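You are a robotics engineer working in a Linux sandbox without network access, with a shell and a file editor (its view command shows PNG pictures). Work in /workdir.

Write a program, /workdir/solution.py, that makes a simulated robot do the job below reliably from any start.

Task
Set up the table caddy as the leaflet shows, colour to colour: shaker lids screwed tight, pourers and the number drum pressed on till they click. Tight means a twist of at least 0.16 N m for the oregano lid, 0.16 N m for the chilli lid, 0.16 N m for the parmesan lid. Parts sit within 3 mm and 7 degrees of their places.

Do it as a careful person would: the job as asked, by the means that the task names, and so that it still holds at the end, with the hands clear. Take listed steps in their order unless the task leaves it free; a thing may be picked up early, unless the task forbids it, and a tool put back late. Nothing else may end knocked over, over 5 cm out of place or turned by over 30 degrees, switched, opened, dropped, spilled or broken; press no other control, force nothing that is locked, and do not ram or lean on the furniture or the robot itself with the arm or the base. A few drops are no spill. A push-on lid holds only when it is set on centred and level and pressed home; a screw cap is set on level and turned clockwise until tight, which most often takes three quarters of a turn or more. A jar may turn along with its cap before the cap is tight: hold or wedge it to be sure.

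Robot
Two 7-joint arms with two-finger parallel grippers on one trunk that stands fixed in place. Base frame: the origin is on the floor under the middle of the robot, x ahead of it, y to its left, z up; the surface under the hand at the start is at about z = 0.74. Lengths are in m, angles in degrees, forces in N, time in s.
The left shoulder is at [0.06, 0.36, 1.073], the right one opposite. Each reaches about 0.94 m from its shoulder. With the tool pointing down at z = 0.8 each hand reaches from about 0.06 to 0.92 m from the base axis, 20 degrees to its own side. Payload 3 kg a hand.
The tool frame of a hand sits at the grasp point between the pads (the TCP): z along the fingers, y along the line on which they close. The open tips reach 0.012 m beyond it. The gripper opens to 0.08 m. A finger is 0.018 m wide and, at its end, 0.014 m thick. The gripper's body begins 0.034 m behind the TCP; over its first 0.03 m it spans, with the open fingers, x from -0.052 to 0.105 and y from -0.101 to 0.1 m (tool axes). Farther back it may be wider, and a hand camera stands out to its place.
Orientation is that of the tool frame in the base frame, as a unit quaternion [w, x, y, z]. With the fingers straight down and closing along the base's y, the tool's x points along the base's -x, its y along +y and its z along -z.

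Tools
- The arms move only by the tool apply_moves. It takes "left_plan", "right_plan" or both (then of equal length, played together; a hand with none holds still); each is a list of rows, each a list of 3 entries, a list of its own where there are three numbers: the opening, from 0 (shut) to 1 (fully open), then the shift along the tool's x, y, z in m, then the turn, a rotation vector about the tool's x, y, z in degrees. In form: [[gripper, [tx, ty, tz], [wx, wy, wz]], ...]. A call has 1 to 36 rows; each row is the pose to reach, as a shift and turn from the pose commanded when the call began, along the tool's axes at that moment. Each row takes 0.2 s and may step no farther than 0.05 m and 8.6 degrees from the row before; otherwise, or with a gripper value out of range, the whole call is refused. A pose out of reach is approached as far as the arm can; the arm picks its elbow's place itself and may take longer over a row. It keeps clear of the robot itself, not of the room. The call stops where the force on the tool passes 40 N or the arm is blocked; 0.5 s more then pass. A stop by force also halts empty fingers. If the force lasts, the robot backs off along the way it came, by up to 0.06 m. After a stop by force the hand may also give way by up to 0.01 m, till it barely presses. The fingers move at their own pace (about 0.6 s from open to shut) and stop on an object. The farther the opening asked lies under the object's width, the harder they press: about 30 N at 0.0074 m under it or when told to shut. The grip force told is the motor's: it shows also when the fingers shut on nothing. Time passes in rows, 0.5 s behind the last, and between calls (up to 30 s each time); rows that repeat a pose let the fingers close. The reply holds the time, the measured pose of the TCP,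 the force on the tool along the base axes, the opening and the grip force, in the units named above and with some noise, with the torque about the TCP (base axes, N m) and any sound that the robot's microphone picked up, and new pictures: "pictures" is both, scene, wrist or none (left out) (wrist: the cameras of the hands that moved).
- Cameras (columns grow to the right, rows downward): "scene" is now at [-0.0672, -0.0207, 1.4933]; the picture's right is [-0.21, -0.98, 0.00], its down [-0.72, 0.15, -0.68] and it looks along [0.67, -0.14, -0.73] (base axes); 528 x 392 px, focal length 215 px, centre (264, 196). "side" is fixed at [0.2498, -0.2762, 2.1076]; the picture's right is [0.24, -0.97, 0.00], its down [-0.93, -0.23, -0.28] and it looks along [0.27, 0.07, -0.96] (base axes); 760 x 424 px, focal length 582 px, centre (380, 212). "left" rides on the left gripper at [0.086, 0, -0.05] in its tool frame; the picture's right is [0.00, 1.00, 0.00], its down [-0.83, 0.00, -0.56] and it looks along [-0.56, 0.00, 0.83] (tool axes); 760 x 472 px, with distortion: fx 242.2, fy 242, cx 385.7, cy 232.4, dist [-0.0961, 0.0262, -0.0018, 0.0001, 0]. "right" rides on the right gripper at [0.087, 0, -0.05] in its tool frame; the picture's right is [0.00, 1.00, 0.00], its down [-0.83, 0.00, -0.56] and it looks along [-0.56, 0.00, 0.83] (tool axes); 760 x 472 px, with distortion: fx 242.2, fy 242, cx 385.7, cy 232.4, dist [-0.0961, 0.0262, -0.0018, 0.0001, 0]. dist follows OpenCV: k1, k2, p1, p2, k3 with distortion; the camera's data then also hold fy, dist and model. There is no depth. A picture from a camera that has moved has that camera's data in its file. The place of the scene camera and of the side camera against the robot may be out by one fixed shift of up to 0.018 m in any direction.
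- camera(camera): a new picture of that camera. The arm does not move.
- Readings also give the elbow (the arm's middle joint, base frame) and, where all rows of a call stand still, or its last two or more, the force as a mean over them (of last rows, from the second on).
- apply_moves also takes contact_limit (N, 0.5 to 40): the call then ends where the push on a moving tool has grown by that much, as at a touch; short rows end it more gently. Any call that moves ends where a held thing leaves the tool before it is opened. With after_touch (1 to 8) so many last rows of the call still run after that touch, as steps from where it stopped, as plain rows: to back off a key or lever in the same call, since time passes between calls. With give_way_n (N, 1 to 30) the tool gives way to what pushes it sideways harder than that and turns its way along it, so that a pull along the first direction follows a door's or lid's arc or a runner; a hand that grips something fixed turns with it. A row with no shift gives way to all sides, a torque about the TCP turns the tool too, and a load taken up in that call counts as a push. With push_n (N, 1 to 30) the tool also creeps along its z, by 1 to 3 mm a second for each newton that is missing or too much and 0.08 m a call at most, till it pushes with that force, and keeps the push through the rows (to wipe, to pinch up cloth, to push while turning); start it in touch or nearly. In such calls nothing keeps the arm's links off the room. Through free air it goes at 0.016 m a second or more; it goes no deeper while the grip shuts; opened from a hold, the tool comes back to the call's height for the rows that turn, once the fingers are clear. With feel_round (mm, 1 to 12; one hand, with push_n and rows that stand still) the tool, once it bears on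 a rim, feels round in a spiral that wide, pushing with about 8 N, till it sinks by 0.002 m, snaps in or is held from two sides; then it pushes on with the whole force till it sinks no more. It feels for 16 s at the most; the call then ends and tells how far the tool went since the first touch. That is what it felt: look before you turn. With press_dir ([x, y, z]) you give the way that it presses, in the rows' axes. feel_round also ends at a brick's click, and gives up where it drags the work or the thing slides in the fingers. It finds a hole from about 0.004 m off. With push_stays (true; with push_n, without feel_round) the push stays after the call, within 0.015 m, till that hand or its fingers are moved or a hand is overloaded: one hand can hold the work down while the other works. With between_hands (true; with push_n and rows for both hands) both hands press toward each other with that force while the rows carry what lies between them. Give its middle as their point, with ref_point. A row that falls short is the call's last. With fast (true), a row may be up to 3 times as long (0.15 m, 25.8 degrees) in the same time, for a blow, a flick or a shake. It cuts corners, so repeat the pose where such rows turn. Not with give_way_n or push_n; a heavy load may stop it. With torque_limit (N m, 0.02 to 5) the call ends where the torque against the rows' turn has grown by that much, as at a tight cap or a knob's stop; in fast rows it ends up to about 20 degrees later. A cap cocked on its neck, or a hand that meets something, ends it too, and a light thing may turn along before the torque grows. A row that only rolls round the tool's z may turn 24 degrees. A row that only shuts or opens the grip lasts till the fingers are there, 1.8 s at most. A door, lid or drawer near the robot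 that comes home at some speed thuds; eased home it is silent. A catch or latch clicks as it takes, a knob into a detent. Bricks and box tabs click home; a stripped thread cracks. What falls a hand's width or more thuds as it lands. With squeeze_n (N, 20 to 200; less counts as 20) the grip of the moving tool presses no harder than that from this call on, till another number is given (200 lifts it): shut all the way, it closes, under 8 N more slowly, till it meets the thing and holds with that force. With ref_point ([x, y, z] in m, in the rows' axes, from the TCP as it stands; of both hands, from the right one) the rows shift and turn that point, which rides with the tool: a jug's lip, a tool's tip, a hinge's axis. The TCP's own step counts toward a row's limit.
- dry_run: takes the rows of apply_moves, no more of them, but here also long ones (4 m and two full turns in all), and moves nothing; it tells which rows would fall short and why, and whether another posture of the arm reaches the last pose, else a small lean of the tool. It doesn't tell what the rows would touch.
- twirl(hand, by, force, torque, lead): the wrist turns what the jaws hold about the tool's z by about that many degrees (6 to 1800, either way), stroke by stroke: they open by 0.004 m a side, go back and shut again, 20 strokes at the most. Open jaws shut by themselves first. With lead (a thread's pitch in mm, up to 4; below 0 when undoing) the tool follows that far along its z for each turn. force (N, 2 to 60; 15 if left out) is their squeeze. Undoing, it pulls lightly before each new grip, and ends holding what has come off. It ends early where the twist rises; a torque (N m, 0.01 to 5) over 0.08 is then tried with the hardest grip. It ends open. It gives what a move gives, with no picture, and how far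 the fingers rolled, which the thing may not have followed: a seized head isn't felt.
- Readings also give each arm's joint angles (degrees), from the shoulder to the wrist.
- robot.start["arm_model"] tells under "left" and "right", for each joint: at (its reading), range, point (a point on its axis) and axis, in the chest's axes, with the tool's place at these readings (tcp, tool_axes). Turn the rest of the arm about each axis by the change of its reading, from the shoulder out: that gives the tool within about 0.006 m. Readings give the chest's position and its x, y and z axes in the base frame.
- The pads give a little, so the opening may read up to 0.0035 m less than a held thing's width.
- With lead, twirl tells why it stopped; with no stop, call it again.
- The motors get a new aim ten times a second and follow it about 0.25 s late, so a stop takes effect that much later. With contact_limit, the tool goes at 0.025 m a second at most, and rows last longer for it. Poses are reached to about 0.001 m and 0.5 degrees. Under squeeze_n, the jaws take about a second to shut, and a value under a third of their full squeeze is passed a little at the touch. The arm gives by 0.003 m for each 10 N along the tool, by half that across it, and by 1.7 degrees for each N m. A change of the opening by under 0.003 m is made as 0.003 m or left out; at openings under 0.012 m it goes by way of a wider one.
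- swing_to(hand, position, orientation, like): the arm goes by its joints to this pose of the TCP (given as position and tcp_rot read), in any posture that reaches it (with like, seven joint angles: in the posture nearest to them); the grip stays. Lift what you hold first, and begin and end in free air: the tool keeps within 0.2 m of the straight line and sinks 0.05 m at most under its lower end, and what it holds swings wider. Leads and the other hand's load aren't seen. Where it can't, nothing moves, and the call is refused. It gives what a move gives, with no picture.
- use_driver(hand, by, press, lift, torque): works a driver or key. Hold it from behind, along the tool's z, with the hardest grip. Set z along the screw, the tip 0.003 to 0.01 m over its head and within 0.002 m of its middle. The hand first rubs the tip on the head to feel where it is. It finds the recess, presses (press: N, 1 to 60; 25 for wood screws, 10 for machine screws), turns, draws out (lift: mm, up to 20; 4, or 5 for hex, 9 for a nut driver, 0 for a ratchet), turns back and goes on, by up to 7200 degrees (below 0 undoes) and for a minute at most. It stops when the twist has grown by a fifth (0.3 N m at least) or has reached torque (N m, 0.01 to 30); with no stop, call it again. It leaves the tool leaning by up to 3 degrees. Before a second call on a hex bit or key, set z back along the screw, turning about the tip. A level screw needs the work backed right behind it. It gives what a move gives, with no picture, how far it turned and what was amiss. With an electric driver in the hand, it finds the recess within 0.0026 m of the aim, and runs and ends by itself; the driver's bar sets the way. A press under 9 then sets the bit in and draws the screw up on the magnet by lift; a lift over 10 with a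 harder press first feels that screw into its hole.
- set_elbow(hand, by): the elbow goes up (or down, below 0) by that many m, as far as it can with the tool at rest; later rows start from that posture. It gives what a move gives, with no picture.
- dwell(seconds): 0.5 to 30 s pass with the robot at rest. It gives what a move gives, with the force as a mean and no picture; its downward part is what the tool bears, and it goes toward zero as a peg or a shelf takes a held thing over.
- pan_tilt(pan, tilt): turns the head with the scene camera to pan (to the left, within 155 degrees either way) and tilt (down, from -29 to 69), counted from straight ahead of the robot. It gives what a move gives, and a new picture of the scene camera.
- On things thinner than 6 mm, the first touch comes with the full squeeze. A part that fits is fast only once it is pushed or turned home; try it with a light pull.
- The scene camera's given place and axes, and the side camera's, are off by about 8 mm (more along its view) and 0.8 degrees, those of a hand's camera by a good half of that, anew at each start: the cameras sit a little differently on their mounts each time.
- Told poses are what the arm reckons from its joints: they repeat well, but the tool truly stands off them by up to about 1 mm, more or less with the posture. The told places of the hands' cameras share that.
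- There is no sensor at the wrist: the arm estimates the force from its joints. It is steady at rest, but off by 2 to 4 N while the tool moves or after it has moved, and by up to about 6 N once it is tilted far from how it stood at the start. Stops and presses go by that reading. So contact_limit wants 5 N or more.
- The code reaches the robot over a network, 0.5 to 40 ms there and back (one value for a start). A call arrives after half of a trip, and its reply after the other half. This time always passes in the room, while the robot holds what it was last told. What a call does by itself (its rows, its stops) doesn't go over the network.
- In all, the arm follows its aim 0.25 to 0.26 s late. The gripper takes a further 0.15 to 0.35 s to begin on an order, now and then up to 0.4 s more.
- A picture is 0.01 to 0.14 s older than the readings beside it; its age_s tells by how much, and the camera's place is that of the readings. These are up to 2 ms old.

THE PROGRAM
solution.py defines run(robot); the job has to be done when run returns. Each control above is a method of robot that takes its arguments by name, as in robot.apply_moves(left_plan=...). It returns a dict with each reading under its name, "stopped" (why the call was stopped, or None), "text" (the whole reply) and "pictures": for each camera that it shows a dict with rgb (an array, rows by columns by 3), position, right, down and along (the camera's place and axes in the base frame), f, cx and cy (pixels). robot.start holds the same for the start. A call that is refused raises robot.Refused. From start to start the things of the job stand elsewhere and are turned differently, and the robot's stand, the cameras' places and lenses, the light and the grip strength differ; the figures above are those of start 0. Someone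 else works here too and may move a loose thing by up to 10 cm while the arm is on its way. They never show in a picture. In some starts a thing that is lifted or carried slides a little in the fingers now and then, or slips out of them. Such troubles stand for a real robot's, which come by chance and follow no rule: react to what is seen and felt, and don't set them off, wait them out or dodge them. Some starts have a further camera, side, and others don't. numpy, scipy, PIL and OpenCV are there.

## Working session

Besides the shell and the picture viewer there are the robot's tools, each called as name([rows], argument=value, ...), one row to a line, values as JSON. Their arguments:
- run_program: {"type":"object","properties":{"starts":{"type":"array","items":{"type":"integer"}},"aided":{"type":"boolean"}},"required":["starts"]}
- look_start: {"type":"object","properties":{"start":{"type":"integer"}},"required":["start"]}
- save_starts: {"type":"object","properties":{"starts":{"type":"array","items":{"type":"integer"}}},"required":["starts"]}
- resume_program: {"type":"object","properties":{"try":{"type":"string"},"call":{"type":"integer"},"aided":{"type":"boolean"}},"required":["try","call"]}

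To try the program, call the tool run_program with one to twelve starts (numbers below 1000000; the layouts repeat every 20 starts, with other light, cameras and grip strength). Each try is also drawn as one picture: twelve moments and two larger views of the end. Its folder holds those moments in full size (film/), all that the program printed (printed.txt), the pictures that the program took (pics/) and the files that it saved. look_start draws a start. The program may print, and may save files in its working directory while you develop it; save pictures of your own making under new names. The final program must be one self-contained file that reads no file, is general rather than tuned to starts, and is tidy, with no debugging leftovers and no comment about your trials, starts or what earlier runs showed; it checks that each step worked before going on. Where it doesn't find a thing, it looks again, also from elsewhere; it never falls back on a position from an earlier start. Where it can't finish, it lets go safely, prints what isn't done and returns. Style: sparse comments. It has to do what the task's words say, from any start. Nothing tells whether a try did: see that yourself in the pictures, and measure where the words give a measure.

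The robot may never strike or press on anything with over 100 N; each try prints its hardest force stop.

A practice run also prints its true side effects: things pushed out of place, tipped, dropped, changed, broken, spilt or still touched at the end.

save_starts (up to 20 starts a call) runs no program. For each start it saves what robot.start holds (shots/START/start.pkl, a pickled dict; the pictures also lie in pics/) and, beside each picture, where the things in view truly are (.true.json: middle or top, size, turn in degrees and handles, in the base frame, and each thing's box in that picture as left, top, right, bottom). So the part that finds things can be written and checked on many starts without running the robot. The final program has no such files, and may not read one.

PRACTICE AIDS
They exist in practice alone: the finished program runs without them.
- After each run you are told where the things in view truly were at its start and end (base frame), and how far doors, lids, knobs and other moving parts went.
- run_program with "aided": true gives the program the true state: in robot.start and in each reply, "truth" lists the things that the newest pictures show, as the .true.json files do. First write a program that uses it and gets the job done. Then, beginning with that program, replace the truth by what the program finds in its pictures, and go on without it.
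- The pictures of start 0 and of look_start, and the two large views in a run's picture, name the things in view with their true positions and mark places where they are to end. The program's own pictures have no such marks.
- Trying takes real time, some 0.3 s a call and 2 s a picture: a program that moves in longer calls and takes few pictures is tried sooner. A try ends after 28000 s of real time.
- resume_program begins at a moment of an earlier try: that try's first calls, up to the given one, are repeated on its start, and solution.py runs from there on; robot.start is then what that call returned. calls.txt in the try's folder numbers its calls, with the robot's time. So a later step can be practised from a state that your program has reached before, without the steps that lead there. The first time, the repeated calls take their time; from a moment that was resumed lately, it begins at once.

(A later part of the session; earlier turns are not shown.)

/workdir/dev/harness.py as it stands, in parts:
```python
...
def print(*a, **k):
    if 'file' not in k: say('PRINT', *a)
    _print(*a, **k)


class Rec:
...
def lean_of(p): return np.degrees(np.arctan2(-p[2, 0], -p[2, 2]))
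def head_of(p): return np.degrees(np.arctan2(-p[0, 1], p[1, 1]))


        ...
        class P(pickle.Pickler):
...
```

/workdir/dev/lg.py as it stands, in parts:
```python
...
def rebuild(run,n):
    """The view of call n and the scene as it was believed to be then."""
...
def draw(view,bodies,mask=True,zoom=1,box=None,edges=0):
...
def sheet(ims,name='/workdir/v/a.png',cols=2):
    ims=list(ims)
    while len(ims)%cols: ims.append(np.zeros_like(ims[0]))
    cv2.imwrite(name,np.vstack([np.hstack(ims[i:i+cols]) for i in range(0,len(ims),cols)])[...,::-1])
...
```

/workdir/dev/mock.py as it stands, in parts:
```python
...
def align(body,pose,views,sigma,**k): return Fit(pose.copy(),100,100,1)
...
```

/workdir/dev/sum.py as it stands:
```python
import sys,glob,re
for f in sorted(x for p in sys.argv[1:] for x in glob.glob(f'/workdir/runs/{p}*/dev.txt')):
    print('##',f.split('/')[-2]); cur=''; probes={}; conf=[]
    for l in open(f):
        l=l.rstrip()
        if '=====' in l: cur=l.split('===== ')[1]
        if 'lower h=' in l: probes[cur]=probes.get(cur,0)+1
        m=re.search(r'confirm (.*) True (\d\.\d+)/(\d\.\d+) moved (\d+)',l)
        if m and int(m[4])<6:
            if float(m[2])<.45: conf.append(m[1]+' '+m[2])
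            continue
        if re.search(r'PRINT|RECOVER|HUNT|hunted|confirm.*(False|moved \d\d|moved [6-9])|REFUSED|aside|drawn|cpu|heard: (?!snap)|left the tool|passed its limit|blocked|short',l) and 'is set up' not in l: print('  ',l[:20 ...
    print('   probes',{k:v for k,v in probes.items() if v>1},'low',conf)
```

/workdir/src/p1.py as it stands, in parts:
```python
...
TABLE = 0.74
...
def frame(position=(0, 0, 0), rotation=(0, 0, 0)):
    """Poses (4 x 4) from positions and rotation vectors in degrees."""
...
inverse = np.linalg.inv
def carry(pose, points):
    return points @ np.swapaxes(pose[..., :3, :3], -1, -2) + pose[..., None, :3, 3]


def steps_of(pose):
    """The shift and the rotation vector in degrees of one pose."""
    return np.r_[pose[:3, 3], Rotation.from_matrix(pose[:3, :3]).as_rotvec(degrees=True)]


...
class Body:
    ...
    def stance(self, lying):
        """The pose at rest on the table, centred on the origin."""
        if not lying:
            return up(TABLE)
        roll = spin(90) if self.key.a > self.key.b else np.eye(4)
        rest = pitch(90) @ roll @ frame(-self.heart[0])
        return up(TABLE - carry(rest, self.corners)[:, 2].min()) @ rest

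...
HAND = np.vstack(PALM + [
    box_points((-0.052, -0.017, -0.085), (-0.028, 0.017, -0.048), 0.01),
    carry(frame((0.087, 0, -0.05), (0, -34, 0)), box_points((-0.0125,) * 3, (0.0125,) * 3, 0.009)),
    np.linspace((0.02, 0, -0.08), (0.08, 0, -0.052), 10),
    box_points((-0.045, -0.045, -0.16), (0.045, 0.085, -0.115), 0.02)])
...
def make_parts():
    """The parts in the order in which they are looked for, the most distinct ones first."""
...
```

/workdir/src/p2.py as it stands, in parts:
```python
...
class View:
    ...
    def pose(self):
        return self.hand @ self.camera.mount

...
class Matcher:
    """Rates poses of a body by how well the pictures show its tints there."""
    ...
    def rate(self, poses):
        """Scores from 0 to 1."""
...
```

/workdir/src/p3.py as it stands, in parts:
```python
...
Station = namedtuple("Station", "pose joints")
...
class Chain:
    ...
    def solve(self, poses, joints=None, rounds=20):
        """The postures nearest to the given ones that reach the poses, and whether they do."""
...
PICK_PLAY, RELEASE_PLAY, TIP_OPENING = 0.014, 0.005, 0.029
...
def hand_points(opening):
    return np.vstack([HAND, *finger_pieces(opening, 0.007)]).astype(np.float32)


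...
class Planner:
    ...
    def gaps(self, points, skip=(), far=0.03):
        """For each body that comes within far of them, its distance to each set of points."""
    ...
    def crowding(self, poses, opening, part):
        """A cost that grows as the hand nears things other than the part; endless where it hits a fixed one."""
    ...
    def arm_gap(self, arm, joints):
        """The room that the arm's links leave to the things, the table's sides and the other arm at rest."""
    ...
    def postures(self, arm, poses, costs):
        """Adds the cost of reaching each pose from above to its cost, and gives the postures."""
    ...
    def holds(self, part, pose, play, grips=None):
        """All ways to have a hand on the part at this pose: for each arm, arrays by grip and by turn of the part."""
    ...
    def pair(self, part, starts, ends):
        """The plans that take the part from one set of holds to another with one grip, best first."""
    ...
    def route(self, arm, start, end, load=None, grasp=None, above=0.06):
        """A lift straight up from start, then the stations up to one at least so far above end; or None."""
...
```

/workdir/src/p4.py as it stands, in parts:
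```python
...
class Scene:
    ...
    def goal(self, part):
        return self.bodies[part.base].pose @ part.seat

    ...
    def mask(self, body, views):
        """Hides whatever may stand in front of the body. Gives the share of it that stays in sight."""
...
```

run_program(starts=[29,21,23,25,26,36], aided=true)

```text
start 29: the program ran to its end; ended at 1422 s after 1275 calls; force stops 0; side effects: none; picture: runs/020_start29/film.png
truly, at the start (base frame, m): table caddy middle [0.674, 0.044, 0.753], turned -178.0 degrees; oil cruet middle [0.729, 0.208, 0.805], turned 73.0 degrees; vinegar cruet middle [0.819, -0.145, 0.805], turned -151.0 degrees; oregano shaker middle [0.466, -0.054, 0.778], turned -110.0 degrees; chilli shaker middle [0.677, 0.442, 0.778], turned -51.0 degrees; parmesan shaker middle [0.562, 0.295, 0.778], turned 33.0 degrees; toothpick dispenser middle [0.736, -0.152, 0.776], turned -113.0 degrees; napkin bundle middle [0.681, -0.135, 0.782], turned -87.0 degrees; number post middle [0.465, 0.097, 0.75], turned 74.0 degrees; oil pourer middle [0.484, 0.236, 0.755], turned -114.0 degrees; vinegar pourer middle [0.504, -0.224, 0.755], turned 119.0 degrees; oregano lid middle [0.458, -0.142, 0.748], turned 68.0 degrees; chilli lid middle [0.733, -0.233, 0.748], turned -18.0 degrees; parmesan lid middle [0.659, -0.233, 0.748], turned -180.0 degrees; number drum middle [0.445, 0.339, 0.76], turned 41.0 degrees
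truly, at the end (base frame, m): table caddy middle [0.68, 0.043, 0.753], turned -178.0 degrees; oil cruet middle [0.78, -0.003, 0.813], turned 56.0 degrees; vinegar cruet middle [0.584, -0.008, 0.813], turned -130.0 degrees; oregano shaker middle [0.777, 0.094, 0.786], turned -130.0 degrees; chilli shaker middle [0.712, 0.092, 0.786], turned -117.0 degrees; parmesan shaker middle [0.646, 0.091, 0.786], turned -9.0 degrees; toothpick dispenser middle [0.58, 0.088, 0.784], turned -91.0 degrees; napkin bundle middle [0.682, -0.015, 0.79], turned 2.0 degrees; number post middle [0.68, 0.036, 0.819], turned -88.0 degrees; oil pourer middle [0.78, -0.003, 0.891], turned 91.0 degrees; vinegar pourer middle [0.54, -0.171, 0.751], turned 132.0 degrees; oregano lid middle [0.777, 0.094, 0.821], turned -101.0 degrees; chilli lid middle [0.712, 0.092, 0.821], turned -95.0 degrees; parmesan lid middle [0.646, 0.091, 0.821], turned -121.0 degrees; number drum middle [0.68, 0.036, 0.898], turned 23.0 degrees
vinegar pourer: it won't go in
vinegar pourer: it won't go in
vinegar pourer: it won't go in
vinegar pourer: it won't go in
vinegar pourer: it won't go in
vinegar pourer: it won't go in
vinegar pourer: it won't go in
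vinegar pourer: it won't go in
Not done: vinegar pourer

start 21: the program ran to its end; ended at 753 s after 534 calls; force stops 0; side effects: none; picture: runs/020_start21/film.png
truly, at the start (base frame, m): table caddy middle [0.691, -0.016, 0.753], turned -94.0 degrees; oil cruet middle [0.76, 0.252, 0.805], turned -129.0 degrees; vinegar cruet middle [0.593, -0.23, 0.805], turned 88.0 degrees; oregano shaker middle [0.646, 0.226, 0.778], turned 115.0 degrees; chilli shaker middle [0.549, 0.158, 0.778], turned 154.0 degrees; parmesan shaker middle [0.434, 0.033, 0.778], turned 175.0 degrees; toothpick dispenser middle [0.72, -0.414, 0.776], turned -97.0 degrees; napkin bundle middle [0.736, -0.317, 0.782], turned -87.0 degrees; number post middle [0.527, -0.089, 0.75], turned 78.0 degrees; oil pourer middle [0.731, 0.351, 0.755], turned 144.0 degrees; vinegar pourer middle [0.639, -0.331, 0.755], turned -83.0 degrees; oregano lid middle [0.437, -0.116, 0.748], turned -113.0 degrees; chilli lid middle [0.671, -0.49, 0.748], turned -98.0 degrees; parmesan lid middle [0.476, -0.222, 0.748], turned 132.0 degrees; number drum middle [0.466, 0.297, 0.76], turned 61.0 degrees
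truly, at the end (base frame, m): table caddy middle [0.693, -0.016, 0.753], turned -94.0 degrees; oil cruet middle [0.749, 0.078, 0.813], turned -144.0 degrees; vinegar cruet middle [0.733, -0.118, 0.813], turned 104.0 degrees; oregano shaker middle [0.652, 0.086, 0.786], turned -2.0 degrees; chilli shaker middle [0.647, 0.021, 0.786], turned 45.0 degrees; parmesan shaker middle [0.643, -0.045, 0.786], turned 11.0 degrees; toothpick dispenser middle [0.637, -0.11, 0.784], turned -72.0 degrees; napkin bundle middle [0.749, -0.022, 0.79], turned -95.0 degrees; number post middle [0.699, -0.016, 0.819], turned -4.0 degrees; oil pourer middle [0.749, 0.078, 0.891], turned 97.0 degrees; vinegar pourer middle [0.733, -0.118, 0.891], turned -84.0 degrees; oregano lid middle [0.652, 0.086, 0.821], turned -10.0 degrees; chilli lid middle [0.647, 0.021, 0.821], turned -34.0 degrees; parmesan lid middle [0.643, -0.045, 0.821], turned -97.0 degrees; number drum middle [0.699, -0.016, 0.898], turned 27.0 degrees
The caddy is set up.

start 23: the program ran to its end; ended at 706 s after 485 calls; force stops 0; side effects: none; picture: runs/020_start23/film.png
truly, at the start (base frame, m): table caddy middle [0.694, 0.0, 0.753], turned -87.0 degrees; oil cruet middle [0.84, 0.263, 0.805], turned -175.0 degrees; vinegar cruet middle [0.845, -0.048, 0.805], turned 82.0 degrees; oregano shaker middle [0.905, 0.171, 0.778], turned 34.0 degrees; chilli shaker middle [0.563, 0.339, 0.778], turned -138.0 degrees; parmesan shaker middle [0.546, 0.126, 0.778], turned -172.0 degrees; toothpick dispenser middle [0.561, -0.051, 0.776], turned -52.0 degrees; napkin bundle middle [0.864, -0.451, 0.782], turned 151.0 degrees; number post middle [0.489, -0.071, 0.75], turned 85.0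 degrees; oil pourer middle [0.545, 0.197, 0.755], turned 142.0 degrees; vinegar pourer middle [0.714, -0.322, 0.755], turned 123.0 degrees; oregano lid middle [0.523, -0.432, 0.748], turned -170.0 degrees; chilli lid middle [0.662, -0.197, 0.748], turned 127.0 degrees; parmesan lid middle [0.747, -0.232, 0.748], turned -22.0 degrees; number drum middle [0.664, 0.186, 0.76], turned 140.0 degrees
truly, at the end (base frame, m): table caddy middle [0.696, 0.001, 0.753], turned -87.0 degrees; oil cruet middle [0.74, 0.1, 0.813], turned 168.0 degrees; vinegar cruet middle [0.75, -0.095, 0.813], turned 86.0 degrees; oregano shaker middle [0.644, 0.096, 0.786], turned -57.0 degrees; chilli shaker middle [0.646, 0.032, 0.786], turned 97.0 degrees; parmesan shaker middle [0.649, -0.034, 0.786], turned 99.0 degrees; toothpick dispenser middle [0.653, -0.099, 0.784], turned -59.0 degrees; napkin bundle middle [0.752, 0.004, 0.79], turned 92.0 degrees; number post middle [0.703, 0.001, 0.819], turned 3.0 degrees; oil pourer middle [0.74, 0.1, 0.891], turned -107.0 degrees; vinegar pourer middle [0.75, -0.095, 0.891], turned -78.0 degrees; oregano lid middle [0.644, 0.096, 0.821], turned -31.0 degrees; chilli lid middle [0.646, 0.032, 0.821], turned -169.0 degrees; parmesan lid middle [0.649, -0.034, 0.821], turned 100.0 degrees; number drum middle [0.703, 0.001, 0.898], turned 118.0 degrees
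number drum: the left arm was held up: stopped in row 4 (left hand): the held thing left the tool; the commanded pose is now the measured one
The caddy is set up.

start 25: the program ran to its end; ended at 710 s after 530 calls; force stops 0; side effects: none; picture: runs/020_start25/film.png
truly, at the start (base frame, m): table caddy middle [0.6, -0.1, 0.753], turned -90.0 degrees; oil cruet middle [0.411, 0.092, 0.805], turned 127.0 degrees; vinegar cruet middle [0.738, -0.119, 0.805], turned 178.0 degrees; oregano shaker middle [0.608, 0.201, 0.778], turned -86.0 degrees; chilli shaker middle [0.69, 0.121, 0.778], turned -55.0 degrees; parmesan shaker middle [0.479, 0.237, 0.778], turned -146.0 degrees; toothpick dispenser middle [0.445, -0.213, 0.776], turned -156.0 degrees; napkin bundle middle [0.564, -0.374, 0.782], turned 123.0 degrees; number post middle [0.469, -0.068, 0.75], turned 99.0 degrees; oil pourer middle [0.612, 0.096, 0.755], turned 50.0 degrees; vinegar pourer middle [0.464, -0.396, 0.755], turned 157.0 degrees; oregano lid middle [0.727, -0.378, 0.748], turned -16.0 degrees; chilli lid middle [0.828, -0.453, 0.748], turned 55.0 degrees; parmesan lid middle [0.73, -0.302, 0.748], turned 13.0 degrees; number drum middle [0.407, -0.021, 0.76], turned 101.0 degrees
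truly, at the end (base frame, m): table caddy middle [0.603, -0.099, 0.753], turned -90.0 degrees; oil cruet middle [0.653, -0.001, 0.813], turned 106.0 degrees; vinegar cruet middle [0.651, -0.197, 0.813], turned 177.0 degrees; oregano shaker middle [0.555, 0.0, 0.786], turned -149.0 degrees; chilli shaker middle [0.556, -0.065, 0.786], turned -143.0 degrees; parmesan shaker middle [0.554, -0.131, 0.786], turned 151.0 degrees; toothpick dispenser middle [0.554, -0.196, 0.784], turned -156.0 degrees; napkin bundle middle [0.659, -0.099, 0.79], turned 90.0 degrees; number post middle [0.469, -0.068, 0.75], turned 99.0 degrees; oil pourer middle [0.653, -0.001, 0.891], turned 81.0 degrees; vinegar pourer middle [0.651, -0.197, 0.891], turned -61.0 degrees; oregano lid middle [0.555, 0.0, 0.821], turned 169.0 degrees; chilli lid middle [0.556, -0.065, 0.821], turned -153.0 degrees; parmesan lid middle [0.554, -0.131, 0.821], turned 151.0 degrees; number drum middle [0.407, -0.021, 0.76], turned 101.0 degrees
oil pourer: no way to take it to its place
oil pourer: no way to take it to its place
oil pourer: no way to take it to its place
oil pourer: no way to take it to its place
number post: no way to take it to its place
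number post: no way to take it to its place
number post: no way to take it to its place
number post: no way to take it to its place
Not done: number post, number drum

start 26: the program ran to its end; ended at 681 s after 472 calls; force stops 0; side effects: none; picture: runs/020_start26/film.png
truly, at the start (base frame, m): table caddy middle [0.577, -0.11, 0.753], turned -96.0 degrees; oil cruet middle [0.665, 0.246, 0.805], turned -68.0 degrees; vinegar cruet middle [0.516, -0.439, 0.805], turned -122.0 degrees; oregano shaker middle [0.494, 0.096, 0.778], turned 163.0 degrees; chilli shaker middle [0.478, 0.234, 0.778], turned 81.0 degrees; parmesan shaker middle [0.399, 0.161, 0.778], turned 26.0 degrees; toothpick dispenser middle [0.628, -0.337, 0.776], turned -148.0 degrees; napkin bundle middle [0.702, -0.388, 0.782], turned 104.0 degrees; number post middle [0.405, -0.068, 0.75], turned 87.0 degrees; oil pourer middle [0.644, 0.083, 0.755], turned 122.0 degrees; vinegar pourer middle [0.457, -0.355, 0.755], turned -76.0 degrees; oregano lid middle [0.379, -0.332, 0.748], turned -31.0 degrees; chilli lid middle [0.404, -0.455, 0.748], turned 65.0 degrees; parmesan lid middle [0.336, -0.186, 0.748], turned 92.0 degrees; number drum middle [0.409, -0.221, 0.76], turned 160.0 degrees; leaflet middle [0.878, 0.019, 0.873], turned -95.0 degrees
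truly, at the end (base frame, m): table caddy middle [0.58, -0.108, 0.753], turned -96.0 degrees; oil cruet middle [0.639, -0.016, 0.813], turned -90.0 degrees; vinegar cruet middle [0.618, -0.211, 0.813], turned -98.0 degrees; oregano shaker middle [0.542, -0.005, 0.786], turned 107.0 degrees; chilli shaker middle [0.535, -0.07, 0.786], turned 95.0 degrees; parmesan shaker middle [0.529, -0.135, 0.786], turned -74.0 degrees; toothpick dispenser middle [0.521, -0.201, 0.784], turned -134.0 degrees; napkin bundle middle [0.635, -0.114, 0.79], turned 84.0 degrees; number post middle [0.586, -0.109, 0.819], turned -6.0 degrees; oil pourer middle [0.639, -0.016, 0.891], turned -47.0 degrees; vinegar pourer middle [0.618, -0.211, 0.891], turned -105.0 degrees; oregano lid middle [0.542, -0.005, 0.821], turned 128.0 degrees; chilli lid middle [0.535, -0.07, 0.821], turned 8.0 degrees; parmesan lid middle [0.529, -0.135, 0.821], turned 62.0 degrees; number drum middle [0.586, -0.109, 0.898], turned 173.0 degrees
The caddy is set up.

start 36: the program ran to its end; ended at 844 s after 610 calls; force stops 0; side effects: none; picture: runs/020_start36/film.png
truly, at the start (base frame, m): table caddy middle [0.717, -0.052, 0.753], turned 87.0 degrees; oil cruet middle [0.765, 0.168, 0.805], turned 102.0 degrees; vinegar cruet middle [0.865, -0.235, 0.805], turned 57.0 degrees; oregano shaker middle [0.61, 0.207, 0.778], turned 109.0 degrees; chilli shaker middle [0.717, 0.244, 0.778], turned 110.0 degrees; parmesan shaker middle [0.612, 0.132, 0.778], turned -152.0 degrees; toothpick dispenser middle [0.782, -0.327, 0.776], turned -168.0 degrees; napkin bundle middle [0.608, -0.325, 0.782], turned -91.0 degrees; number post middle [0.56, -0.007, 0.75], turned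 59.0 degrees; oil pourer middle [0.79, 0.271, 0.755], turned 78.0 degrees; vinegar pourer middle [0.732, -0.256, 0.755], turned -50.0 degrees; oregano lid middle [0.541, -0.139, 0.748], turned -175.0 degrees; chilli lid middle [0.615, -0.463, 0.748], turned -26.0 degrees; parmesan lid middle [0.515, 0.209, 0.748], turned -39.0 degrees; number drum middle [0.629, 0.346, 0.76], turned -2.0 degrees
truly, at the end (base frame, m): table caddy middle [0.679, -0.05, 0.753], turned 64.0 degrees; oil cruet middle [0.594, -0.117, 0.813], turned 76.0 degrees; vinegar cruet middle [0.679, 0.059, 0.813], turned 82.0 degrees; oregano shaker middle [0.679, -0.158, 0.786], turned 71.0 degrees; chilli shaker middle [0.707, -0.1, 0.786], turned 133.0 degrees; parmesan shaker middle [0.736, -0.04, 0.786], turned 21.0 degrees; toothpick dispenser middle [0.764, 0.017, 0.784], turned -123.0 degrees; napkin bundle middle [0.628, -0.024, 0.79], turned -116.0 degrees; number post middle [0.674, -0.047, 0.819], turned -116.0 degrees; oil pourer middle [0.594, -0.117, 0.891], turned 64.0 degrees; vinegar pourer middle [0.679, 0.059, 0.891], turned -65.0 degrees; oregano lid middle [0.679, -0.158, 0.821], turned -62.0 degrees; chilli lid middle [0.707, -0.1, 0.821], turned 127.0 degrees; parmesan lid middle [0.736, -0.04, 0.821], turned 75.0 degrees; number drum middle [0.674, -0.047, 0.898], turned -28.0 degrees
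The caddy is set up.
```

```bash
cd /workdir; python3 dev/sum.py 020 | cut -c1-230; python3 dev/slides.py 020 | cut -c1-200 | head -40; python3 dev/lids.py 020 | cut -c1-200
```

```text
## 020_start21
   [30 41s] HUNT number post
   [33 67s]  hunted [4.5 0.4 0. ] tilt 90.0/90
   [93 139s]  aside napkin bundle
   [123 178s] REFUSED swing_to it found no way there; nothing moved
   [533 753s] cpu 35
   probes {'vinegar pourer': 7, 'chilli shaker': 4, 'oregano shaker': 3, 'chilli lid': 3, 'parmesan lid': 3} low []
## 020_start23
   [30 39s] HUNT parmesan shaker
   [38 71s]  hunted [0.3 1.  0. ] tilt 0.0/0
   [168 231s]    > apply_moves stopped in row 4 (left hand): the held thing left the tool; the commanded pose is now the measured one
   [168 231s] PRINT number drum: the left arm was held up: stopped in row 4 (left hand): the held thing left the tool; the commanded pose is now the measured one
   [168 231s] RECOVER
   [169 232s] HUNT number drum
   [172 234s]  hunted [-1.6  0.8  0. ] tilt 0.0/0
   [485 706s] cpu 33
   probes {} low []
## 020_start25
   [68 97s] PRINT oil pourer: no way to take it to its place
   [68 97s] RECOVER
   [71 99s] PRINT oil pourer: no way to take it to its place
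   [71 99s] RECOVER
   [73 100s] PRINT oil pourer: no way to take it to its place
   [73 100s] RECOVER
   [75 101s] PRINT oil pourer: no way to take it to its place
   [75 101s] RECOVER
   [121 164s]    confirm number post False 0.24/0.35 moved 0 [ 1.  -0.5  0. ] tilt 90.0/90
   [121 164s] HUNT number post
   [124 167s]  hunted [0.2 1.3 0. ] tilt 90.0/90
   [129 172s]    confirm number post False 0.23/0.33 moved 0 [ 1.  -0.4  0. ] tilt 90.0/90
   [129 172s] HUNT number post
   [132 175s]  hunted [0.2 0.1 0. ] tilt 90.0/90
   [137 180s]    confirm number post False 0.20/0.21 moved 0 [ 0.7 -0.7  0. ] tilt 90.0/90
   [137 180s] HUNT number post
   [140 183s]  hunted [ 1.2 -0.5  0. ] tilt 90.0/90
   [145 188s]    confirm number post False 0.22/0.22 moved 0 [ 0.8 -0.8  0. ] tilt 90.0/90
   [145 188s] HUNT number post
   [148 191s]  hunted [-0.1  0.8  0. ] tilt 90.0/90
   [153 196s]    confirm number post False 0.26/0.26 moved 0 [ 1.1 -0.8  0. ] tilt 90.0/90
   [153 196s] HUNT number post
   [156 199s]  hunted [0.3 1.3 0. ] tilt 90.0/90
   [161 204s]    confirm number post False 0.24/0.24 moved 0 [ 1.1 -0.1  0. ] tilt 90.0/90
   [161 204s] HUNT number post
   [164 207s]  hunted [0.3 0.5 0. ] tilt 90.0/90
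   [169 212s]    confirm number post False 0.26/0.26 moved 0 [ 1.  -0.2  0. ] tilt 90.0/90
   [169 212s] HUNT number post
   [172 216s]  hunted [-0.1  1.3  0. ] tilt 90.0/90
   [177 221s]    confirm number post False 0.20/0.26 moved 0 [ 0.8 -0.1  0. ] tilt 90.0/90
   [177 221s] HUNT number post
   [180 225s]  hunted [0.6 1.2 0. ] tilt 90.0/90
   [185 229s]    confirm number post False 0.20/0.29 moved 0 [1.  0.1 0. ] tilt 90.0/90
   [185 229s] HUNT number post
   [190 235s]  hunted [-0.   1.1  0. ] tilt 90.0/90
   [195 241s]    confirm number post False 0.24/0.24 moved 0 [0.9 0.6 0. ] tilt 90.0/90
   [195 241s] HUNT number post
   [200 247s]  hunted [0.1 0.3 0. ] tilt 90.0/90
   [205 252s]    confirm number post False 0.22/0.23 moved 0 [ 1.1 -0.4  0. ] tilt 90.0/90
   [205 252s] HUNT number post
   [208 255s]  hunted [0.3 0.2 0. ] tilt 90.0/90
   [213 260s]    confirm number post False 0.22/0.23 moved 0 [ 1.2 -0.7  0. ] tilt 90.0/90
   [213 260s] HUNT number post
   [216 263s]  hunted [ 0.7 -0.1  0. ] tilt 90.0/90
   [221 268s]    confirm number post False 0.22/0.31 moved 0 [ 1.1 -0.5  0. ] tilt 90.0/90
   [221 268s] HUNT number post
   [224 271s]  hunted [ 0.5 -0.5  0. ] tilt 90.0/90
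   [229 276s]    confirm number post False 0.22/0.23 moved 0 [ 0.8 -0.5  0. ] tilt 90.0/90
   [229 276s] HUNT number post
   [232 279s]  hunted [-0.  1.  0.] tilt 90.0/90
   [279 339s]    confirm oregano shaker True 0.04/0.83 moved 62 [-0.4  0.8  0. ] tilt 0.0/0
   [282 342s]    confirm oregano shaker True 0.05/0.56 moved 31 [0.1 0.6 0. ] tilt 0.0/0
   [519 698s] PRINT number post: no way to take it to its place
   [519 698s] RECOVER
   [523 705s] PRINT number post: no way to take it to its place
   [523 705s] RECOVER
   [525 706s] PRINT number post: no way to take it to its place
   [525 706s] RECOVER
   [527 706s] PRINT number post: no way to take it to its place
   [527 706s] RECOVER
   [530 710s] PRINT Not done: number post, number drum
   [530 710s] cpu 46
   probes {} low []
## 020_start26
   [100 142s] REFUSED swing_to it found no way there; nothing moved
   [384 555s]    confirm oregano lid True 0.06/0.56 moved 59 [-6.7 -4.6  0. ] tilt 0.0/0
   [387 558s]    confirm oregano lid True 0.08/0.92 moved 38 [-0.4  0.8  0. ] tilt 0.0/0
   [471 681s] cpu 28
   probes {} low []
## 020_start29
   [97 143s]    confirm vinegar pourer True 0.05/0.44 moved 56 [-18.1  -1.1   4. ] tilt 90.0/111
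   [100 145s]    confirm vinegar pourer True 0.45/0.61 moved 19 [ 0.1 -1.3  4. ] tilt 90.0/111
   [189 217s] PRINT vinegar pourer: it won't go in
   [189 217s] RECOVER
   [290 309s] PRINT vinegar pourer: it won't go in
   [290 309s] RECOVER
   [391 401s] PRINT vinegar pourer: it won't go in
   [391 401s] RECOVER
   [492 492s] PRINT vinegar pourer: it won't go in
   [492 492s] RECOVER
   [626 668s]    confirm vinegar pourer True 0.27/0.66 moved 9 [-0.5 -2.3  4. ] tilt 90.0/111
   [635 677s] REFUSED swing_to it found no way there; nothing moved
   [636 679s] REFUSED swing_to it found no way there; nothing moved
   [780 916s]    confirm vinegar pourer True 0.35/0.63 moved 6 [1.5 3.5 4. ] tilt 90.0/111
   [958 1123s] PRINT vinegar pourer: it won't go in
   [958 1123s] RECOVER
   [1059 1216s] PRINT vinegar pourer: it won't go in
   [1059 1216s] RECOVER
   [1160 1309s] PRINT vinegar pourer: it won't go in
   [1160 1309s] RECOVER
   [1261 1402s] PRINT vinegar pourer: it won't go in
   [1261 1402s] RECOVER
   [1273 1422s] PRINT Not done: vinegar pourer
   [1273 1422s] cpu 41
   probes {'vinegar pourer': 160, 'chilli lid': 3} low ['vinegar pourer 0.43', 'vinegar pourer 0.44']
## 020_start36
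   [28 37s]  aside oregano lid
   [44 74s]  aside number post
   [75 127s] drawn [-1.   0.6  0.1] tilt 0.0/0 {'name': 'table caddy', 'centre': [0.673, -0.052, 0.753], 'size': [0.27, 0.168, 0.026], 'yaw': 64.0, 'tilt': 0, 'foot_top_z': [0.74, 0.766], 'n': 75}
   [301 398s] REFUSED swing_to it found no way there; nothing moved
   [301 398s] REFUSED swing_to it found no way there; nothing moved
   [503 692s]    > apply_moves stopped in row 4 (right hand): the held thing left the tool; the commanded pose is now the measured one
   [608 844s] cpu 46
   probes {'': 2, 'vinegar cruet': 3, 'number post': 9, 'oregano shaker': 3, 'toothpick dispenser': 2} low ['parmesan shaker 0.44']
020_start23 168 SLID number drum [ 51.044   0.749 145.956] tilt 0 w 0.0 apply_moves z 0.919
020_start23 168 stopped in row 4 (left hand): the held thing left the tool; the commanded pose is now the measured one
020_start25 278 MOVED oregano shaker [0.608 0.201 0.778] [0.668 0.182 0.778] tilt 0 apply_moves
020_start25 280 MOVED oregano shaker [0.668 0.182 0.778] [0.697 0.173 0.778] tilt 0 apply_moves
020_start26 80 SLID oil pourer [ 0.533 -0.105  2.442] tilt 0 w 0.029 swing_to z 0.995
020_start26 321 SLID parmesan lid [ 0.906  2.64  -0.195] tilt 0 w 0.0432 swing_to z 0.957
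020_start26 383 MOVED oregano lid [ 0.379 -0.332  0.748] [ 0.437 -0.303  0.748] tilt 0 apply_moves
020_start26 385 MOVED oregano lid [ 0.439 -0.302  0.748] [ 0.466 -0.289  0.748] tilt 0 apply_moves
020_start29 96 MOVED vinegar pourer [ 0.504 -0.224  0.755] [ 0.533 -0.171  0.751] tilt 111 apply_moves
020_start36 503 stopped in row 4 (right hand): the held thing left the tool; the commanded pose is now the measured one
start21 chi lean 39 x45 238/1.9/0.5 318/2.8/0.4 398/3.7/0.5 462/4.1/0.7 462/4.1/1.4 461/3.9/1.0
start21 par lean 39 x45 240/1.8/0.1 320/2.4/0.9 400/2.9/0.5 452/3.5/1.3 460/3.5/1.0 460/3.6/1.8
start21 ore lean 30 x45 317/2.8/0.3 396/3.3/0.1 461/3.7/1.7 461/4.0/3.3 461/4.0/3.5 461/4.0/3.8
start23 chi lean 30 x45 279/2.4/0.9 347/3.0/0.9 417/3.5/0.8 470/3.9/1.4 470/4.0/3.3 470/3.7/4.3
start23 par lean 30 x45 323/2.6/0.2 388/3.3/0.3 451/3.9/0.2 475/4.2/2.0 475/3.9/3.2 475/4.0/2.5
start23 ore lean 30 x45 254/2.4/0.3 339/3.0/0.2 424/3.8/1.3 457/4.2/1.7 456/4.1/3.2 456/3.9/2.8
start25 chi lean 20 x45 198/1.4/0.2 297/2.3/0.4 396/3.1/0.3 434/3.4/0.9 440/3.4/2.6 440/3.6/1.0
start25 par lean -10 x45 198/1.5/0.0 297/2.4/0.7 395/3.1/0.9 438/3.4/1.0 446/4.0/6.4 445/3.5/8.3
start25 ore lean -0 x45 199/1.7/0.0 299/2.5/0.7 399/3.3/1.0 435/3.6/1.3 442/3.8/3.0 442/3.8/4.3
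start26 chi lean -40 x45 356/3.2/0.8 416/3.7/0.7 474/4.0/1.1 481/4.1/4.0 481/4.3/6.6 481/4.3/5.3
start26 par lean 39 x45 240/1.7/0.5 319/2.5/0.4 398/3.4/1.2 460/3.7/0.0 462/3.8/2.9 462/3.6/3.3
start26 ore lean -40 x45 254/2.1/0.2 339/2.8/1.2 424/3.5/0.6 456/3.8/0.5 456/3.6/3.7 455/3.9/4.0
start29 chi lean 38 x45 298/2.6/1.0 372/3.4/1.4 446/3.9/1.4 466/3.8/3.0 466/3.7/7.5 466/4.0/3.4
start29 par lean 30 x45 345/2.8/1.1 414/3.2/1.1 458/4.0/1.1 471/4.1/4.0 471/4.1/1.5 471/4.0/5.1
start29 ore lean 9 x45 326/2.8/1.3 391/3.3/1.0 455/3.9/1.8 476/4.1/0.8 476/3.7/2.0 475/3.4/2.3
start36 chi lean 30 x45 350/2.4/0.0 408/3.1/0.5 465/3.7/0.2 480/3.7/5.2 480/3.9/7.0 480/3.9/6.6
start36 par lean 20 x35 462/3.7/1.6 496/3.8/2.1 507/4.3/2.0 508/4.6/5.0 508/4.3/5.2 508/4.2/3.7
start36 ore lean 39 x45 253/2.4/1.1 337/3.2/1.1 421/3.6/0.6 455/4.3/1.0 456/3.9/2.9 456/3.8/7.6
```

```bash
cd /workdir && awk '/===== vinegar pourer/{c++} c==1' runs/020_start29/dev.txt | head -60 | cut -c1-200
```

```text
[90 133s] ===== vinegar pourer
[90 133s]  pick vinegar pourer right cost 2.3 lean -35>55 head 120>113
[94 140s]    confirm vinegar pourer True 0.77/0.77 moved 0 [ 0.  -0.2  0. ] tilt 90.0/90
[97 143s]    confirm vinegar pourer True 0.05/0.44 moved 56 [-18.1  -1.1   4. ] tilt 90.0/111
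```

```bash
cd /workdir && ls runs/020_start25/state_* | tr '\n' ' '; grep -n "=====\| pick\|set down" runs/020_start25/dev.txt | cut -c1-140 | awk '!s[$3$4$5$6$7]++' | head -40; cat > /tmp/st.py <<'EOF'
exec(open('/workdir/dev/lg.py').read())
def restore(path):
    class U(pickle.Unpickler):
        def persistent_load(s,n): return globals()[n]
    job=U(open(path,'rb')).load(); fresh=make_parts()
    for k,p in job.scene.parts.items():
        keep={x:getattr(p,x) for x in('pose','placed','relayed','tight') if hasattr(p,x)}
        p.__dict__.update(fresh[k].__dict__); p.__dict__.update(keep)
    return job
EOF
cat > /tmp/t13.py <<'EOF'
exec(open('/tmp/st.py').read())
ims=[]
for n in (121,129):
    v,sc,k=rebuild('020_start25',n); b=sc.bodies['number post']; sc.mask(b,[v]); m=Matcher(b,[v],b.stance(True))
    fit=align(b,b.pose,[v],(0.004,0.004,0,0,0,4),frame(carry(b.pose,b.heart)[0]),reaches=(6,3)); print(m.rate(fit.pose[None]),fit[1:])
    ims.append(draw(v,[b],True,1,edges=3))
sheet(ims)
EOF
python3 /tmp/t13.py
```

```text
runs/020_start25/state_115.pkl runs/020_start25/state_124.pkl runs/020_start25/state_132.pkl runs/020_start25/state_140.pkl runs/020_start25/state_148.pkl runs/020_start25/state_156.pkl runs/020_start25/state_164.pkl runs/020_start25/state_172.pkl runs/020_start25/state_180.pkl runs/020_start25/state_190.pkl runs/020_start25/state_200.pkl runs/020_start25/state_208.pkl runs/020_start25/state_216.pkl runs/020_start25/state_224.pkl runs/020_start25/state_232.pkl runs/020_start25/state_251.pkl runs/020_start25/state_272.pkl runs/020_start25/state_279.pkl runs/020_start25/state_282.pkl runs/020_start25/state_30.pkl runs/020_start25/state_300.pkl runs/020_start25/state_362.pkl runs/020_start25/state_421.pkl runs/020_start25/state_480.pkl runs/020_start25/state_49.pkl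 runs/020_start25/state_498.pkl runs/020_start25/state_519.pkl runs/020_start25/state_523.pkl runs/020_start25/state_525.pkl runs/020_start25/state_527.pkl runs/020_start25/state_68.pkl runs/020_start25/state_71.pkl runs/020_start25/state_73.pkl runs/020_start25/state_75.pkl runs/020_start25/state_77.pkl runs/020_start25/state_96.pkl 2:[30 38s] ===== oil cruet
3:[30 38s]  pick oil cruet right cost 0.7 lean 10>10 head 70>50
14:[49 79s] ===== vinegar cruet
15:[49 79s]  pick vinegar cruet right cost 0.5 lean 10>10 head 40>40
25:[68 97s] ===== oil pourer
37:[77 102s] ===== vinegar pourer
38:[77 102s]  pick vinegar pourer right cost 3.1 lean -35>55 head 155>120
52:[96 129s] ===== napkin bundle
53:[96 129s]  pick napkin bundle right cost 4.0 lean -20>-20 head -57>-90
63:[115 152s] ===== number post
64:[115 152s]  pick number post right cost 6.4 lean 25>-65 head 98>-180
147:[232 279s] ===== chilli shaker
148:[232 279s]  pick chilli shaker left cost 0.5 lean 10>10 head 20>0
158:[251 303s] ===== parmesan shaker
159:[251 303s]  pick parmesan shaker right cost 0.8 lean 10>10 head -0>-40
170:[272 330s] ===== oregano shaker
171:[272 330s]  pick oregano shaker left cost 0.5 lean 10>10 head -30>-50
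189:[300 361s] ===== chilli lid
190:[300 361s]  pick chilli lid right cost 1.0 lean 18>18 head 60>100
218:[362 462s] ===== parmesan lid
219:[362 462s]  pick parmesan lid right cost 0.7 lean 10>10 head -20>-40
246:[421 554s] ===== oregano lid
247:[421 554s]  pick oregano lid right cost 0.4 lean 10>10 head -10>40
276:[480 647s] ===== toothpick dispenser
277:[480 647s]  pick toothpick dispenser right cost 1.7 lean 10>10 head 50>50
289:[498 667s]  pick oil pourer left cost 2.6 lean -45>45 head 49>-100
[0.546] (170, 17, 0.1)
[0.47] (170, 19, 0.11176470588235295)
```

View /workdir/v/a.png

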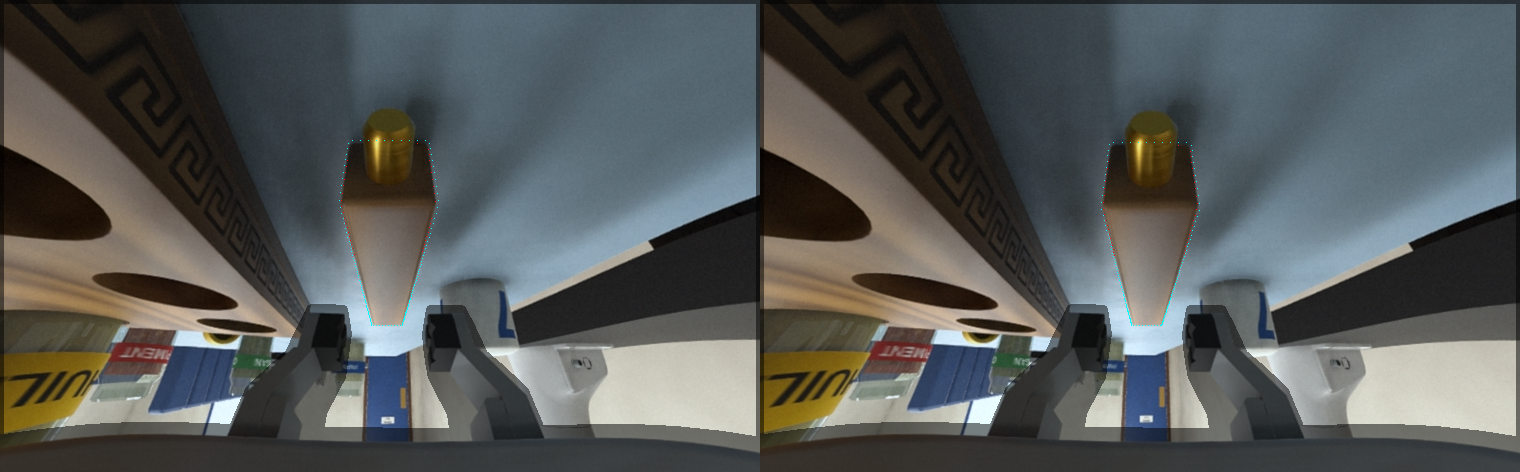

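```bash
cd /workdir && cat > /tmp/t14.py <<'EOF'
exec(open('/tmp/st.py').read())
j=restore('/workdir/runs/020_start25/state_68.pkl'); P=j.planner; p=j.scene.parts['oil pourer']
print(steps_of(p.pose), j.scene.caddy.pose[:3,3])
st=P.holds(p,p.pose,PICK_PLAY); en=P.holds(p,j.scene.goal(p),RELEASE_PLAY)
for arm in j.arms:
    print(arm.side,'start',st[arm][0].min(1)); print(arm.side,'end',en[arm][0].min(1))
print([ (round(lean_of(g)),g[:3,3].round(3).tolist()) for g in p.grips])
pl=P.pair(p,st,en)
for x in pl: print(x.cost,x.arm.side,lean_of(x.start.pose),lean_of(x.end.pose),bool(P.route(x.arm,Station(x.arm.pose,x.arm.joints),x.start)),bool(P.route(x.arm,x.start,x.end,p,inverse(x.start.pose)@p.pose)))
for g,poses in zip(p.grips,st[j.arms[0]][1]):
    for q in poses:
        if abs(q[2,1])<.08 and q[2,2]<.1:
            print(round(lean_of(g)),round(lean_of(q)),round(head_of(q)),{b.name:round(float(v[0]),4) for b,v in P.gaps(carry(q[None],hand_points(p.width+PICK_PLAY)),[p]).items()},'head',(carry(q,HAND)[:,2].min()-TABLE).round(4))
EOF
python3 /tmp/t14.py
```

```text
[  0.596   0.077   0.755 -37.169  84.321  37.169] [ 0.6  -0.1   0.74]
right start [inf inf inf inf inf inf inf inf inf inf inf]
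right end [0.112 0.134 0.161 0.197 3.441   inf 0.161 0.197 0.62    inf   inf]
left start [inf inf inf inf inf inf inf inf inf inf inf]
left end [0.113 0.134 0.161 0.197 3.316   inf 0.161 0.197 0.618   inf   inf]
[(45, [-0.002, 0.0, 0.011]), (55, [-0.002, 0.0, 0.011]), (65, [-0.002, 0.0, 0.011]), (75, [-0.001, 0.0, 0.011]), (90, [0.0, 0.0, 0.011]), (110, [-0.001, 0.0, 0.011]), (-65, [0.002, 0.0, 0.011]), (-75, [0.001, 0.0, 0.011]), (-90, [0.0, 0.0, 0.011]), (-110, [0.001, 0.0, 0.011]), (-130, [0.002, 0.0, 0.011])]
45 -45 48 {'table caddy': 0.015, 'oil cruet': 0.0208, 'oregano shaker': -0.0097, 'chilli shaker': -0.0097} head 0.014
55 -35 48 {'table caddy': 0.0155, 'oil cruet': 0.0141, 'oregano shaker': 0.0042, 'chilli shaker': -0.001, 'parmesan shaker': 0.03} head 0.0265
65 -25 48 {'table caddy': 0.0162, 'oil cruet': 0.0073, 'oregano shaker': 0.0158, 'chilli shaker': -0.0, 'parmesan shaker': 0.03} head 0.0382
75 -15 48 {'table caddy': 0.0173, 'oil cruet': -0.0001, 'oregano shaker': 0.0299, 'chilli shaker': 0.0065, 'parmesan shaker': 0.03} head 0.0438
90 0 48 {'table caddy': 0.0146, 'oil cruet': -0.0135, 'oregano shaker': 0.03, 'chilli shaker': 0.0178, 'number post': 0.03} head 0.0476
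110 20 48 {'table caddy': -0.0101, 'oil cruet': -0.023, 'oregano shaker': 0.03, 'chilli shaker': 0.03, 'number post': 0.03} head 0.0161
-65 25 -132 {'table caddy': 0.0162, 'oil cruet': 0.0073, 'oregano shaker': 0.0159, 'chilli shaker': 0.0032, 'parmesan shaker': 0.03} head 0.0081
-75 15 -132 {'table caddy': 0.0173, 'oil cruet': 0.0003, 'oregano shaker': 0.03, 'chilli shaker': 0.0032, 'parmesan shaker': 0.03} head 0.0241
-90 0 -132 {'table caddy': 0.0146, 'oil cruet': -0.0127, 'oregano shaker': 0.03, 'chilli shaker': 0.0036, 'number post': 0.03} head 0.0476
-110 -20 -132 {'table caddy': 0.0093, 'oil cruet': -0.0227, 'oregano shaker': 0.03, 'chilli shaker': 0.0094, 'number post': 0.03} head 0.0418
-130 -40 -132 {'table caddy': -0.0059, 'oil cruet': -0.022, 'chilli shaker': 0.03, 'number post': 0.03} head 0.0203
```

```bash
cd /workdir && cat >> /tmp/t14.py <<'EOF'
print('----')
poses=np.array([q for ps in st[j.arms[0]][1] for q in ps if abs(q[2,1])<.08 and q[2,2]<.1])
print(P.crowding(poses,p.width+PICK_PLAY,p))
pts=carry(poses,hand_points(p.width+PICK_PLAY))[:,len(HAND):]
print(pts[...,2].min(1)-TABLE)
print({b.name:v for b,v in P.gaps(pts,[p]).items()})
for arm in j.arms:
    c,q=P.postures(arm,poses,np.zeros(len(poses))); print(arm.side,c, P.arm_gap(arm,q))
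    q,ok=arm.chain.solve(poses); print(ok); print(np.degrees(q[:4]).round())
EOF
python3 /tmp/t14.py | sed -n '/----/,$p'; python3 dev/mock.py 5
```

```text
----
[50.047 27.605 26.329    inf    inf    inf 26.461    inf    inf    inf    inf]
[0.002 0.002 0.002 0.002 0.003 0.002 0.002 0.002 0.003 0.002 0.002]
{'table caddy': array([0.015, 0.015, 0.016, 0.017, 0.015, 0.009, 0.016, 0.017, 0.015, 0.009, 0.003], dtype=float32), 'oil cruet': array([0.03 , 0.03 , 0.03 , 0.029, 0.026, 0.022, 0.03 , 0.029, 0.026, 0.022, 0.02 ], dtype=float32), 'chilli shaker': array([0.03, 0.03, 0.03, 0.03, 0.03, 0.03, 0.03, 0.03, 0.03, 0.03, 0.03], dtype=float32)}
right [  inf   inf   inf 2.505 1.187 1.922   inf 2.634 1.388 2.474 4.316] [ 0.06  -0.002 -0.01   0.003  0.015  0.008 -0.01   0.004  0.015  0.008  0.007]
[False False  True  True  True  True  True  True  True  True  True]
[[ 43.  80.  -6.  33.  -0. 106.  -8.]
 [ 42.  79.  -4.  33.  -0.  99.  -8.]
 [ 41.  76.  -1.  40.  -3.  89.  -7.]
 [ 40.  62.  -0.  67.  -2.  67.  -7.]]
left [  inf   inf   inf 2.495 1.192 2.669   inf 2.5   1.193 1.927 1.982] [-0.035 -0.023 -0.01   0.004  0.015  0.008 -0.01   0.003  0.015  0.008  0.007]
[ True  True  True  True  True  True  True  True  True  True  True]
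[[ 12.  51.   5.  93.  39.  66.  38.]
 [ 15.  47.   5.  98.  35.  56.  41.]
 [ 18.  44.   5. 103.  28.  46.  47.]
 [ 21.  42.   4. 107.  19.  38.  55.]]
5 missing [] 525s calls 349 pics 76 picks 14 worst (0.00430000014603138, 'parmesan shaker', 'chilli shaker') cpu 12
```

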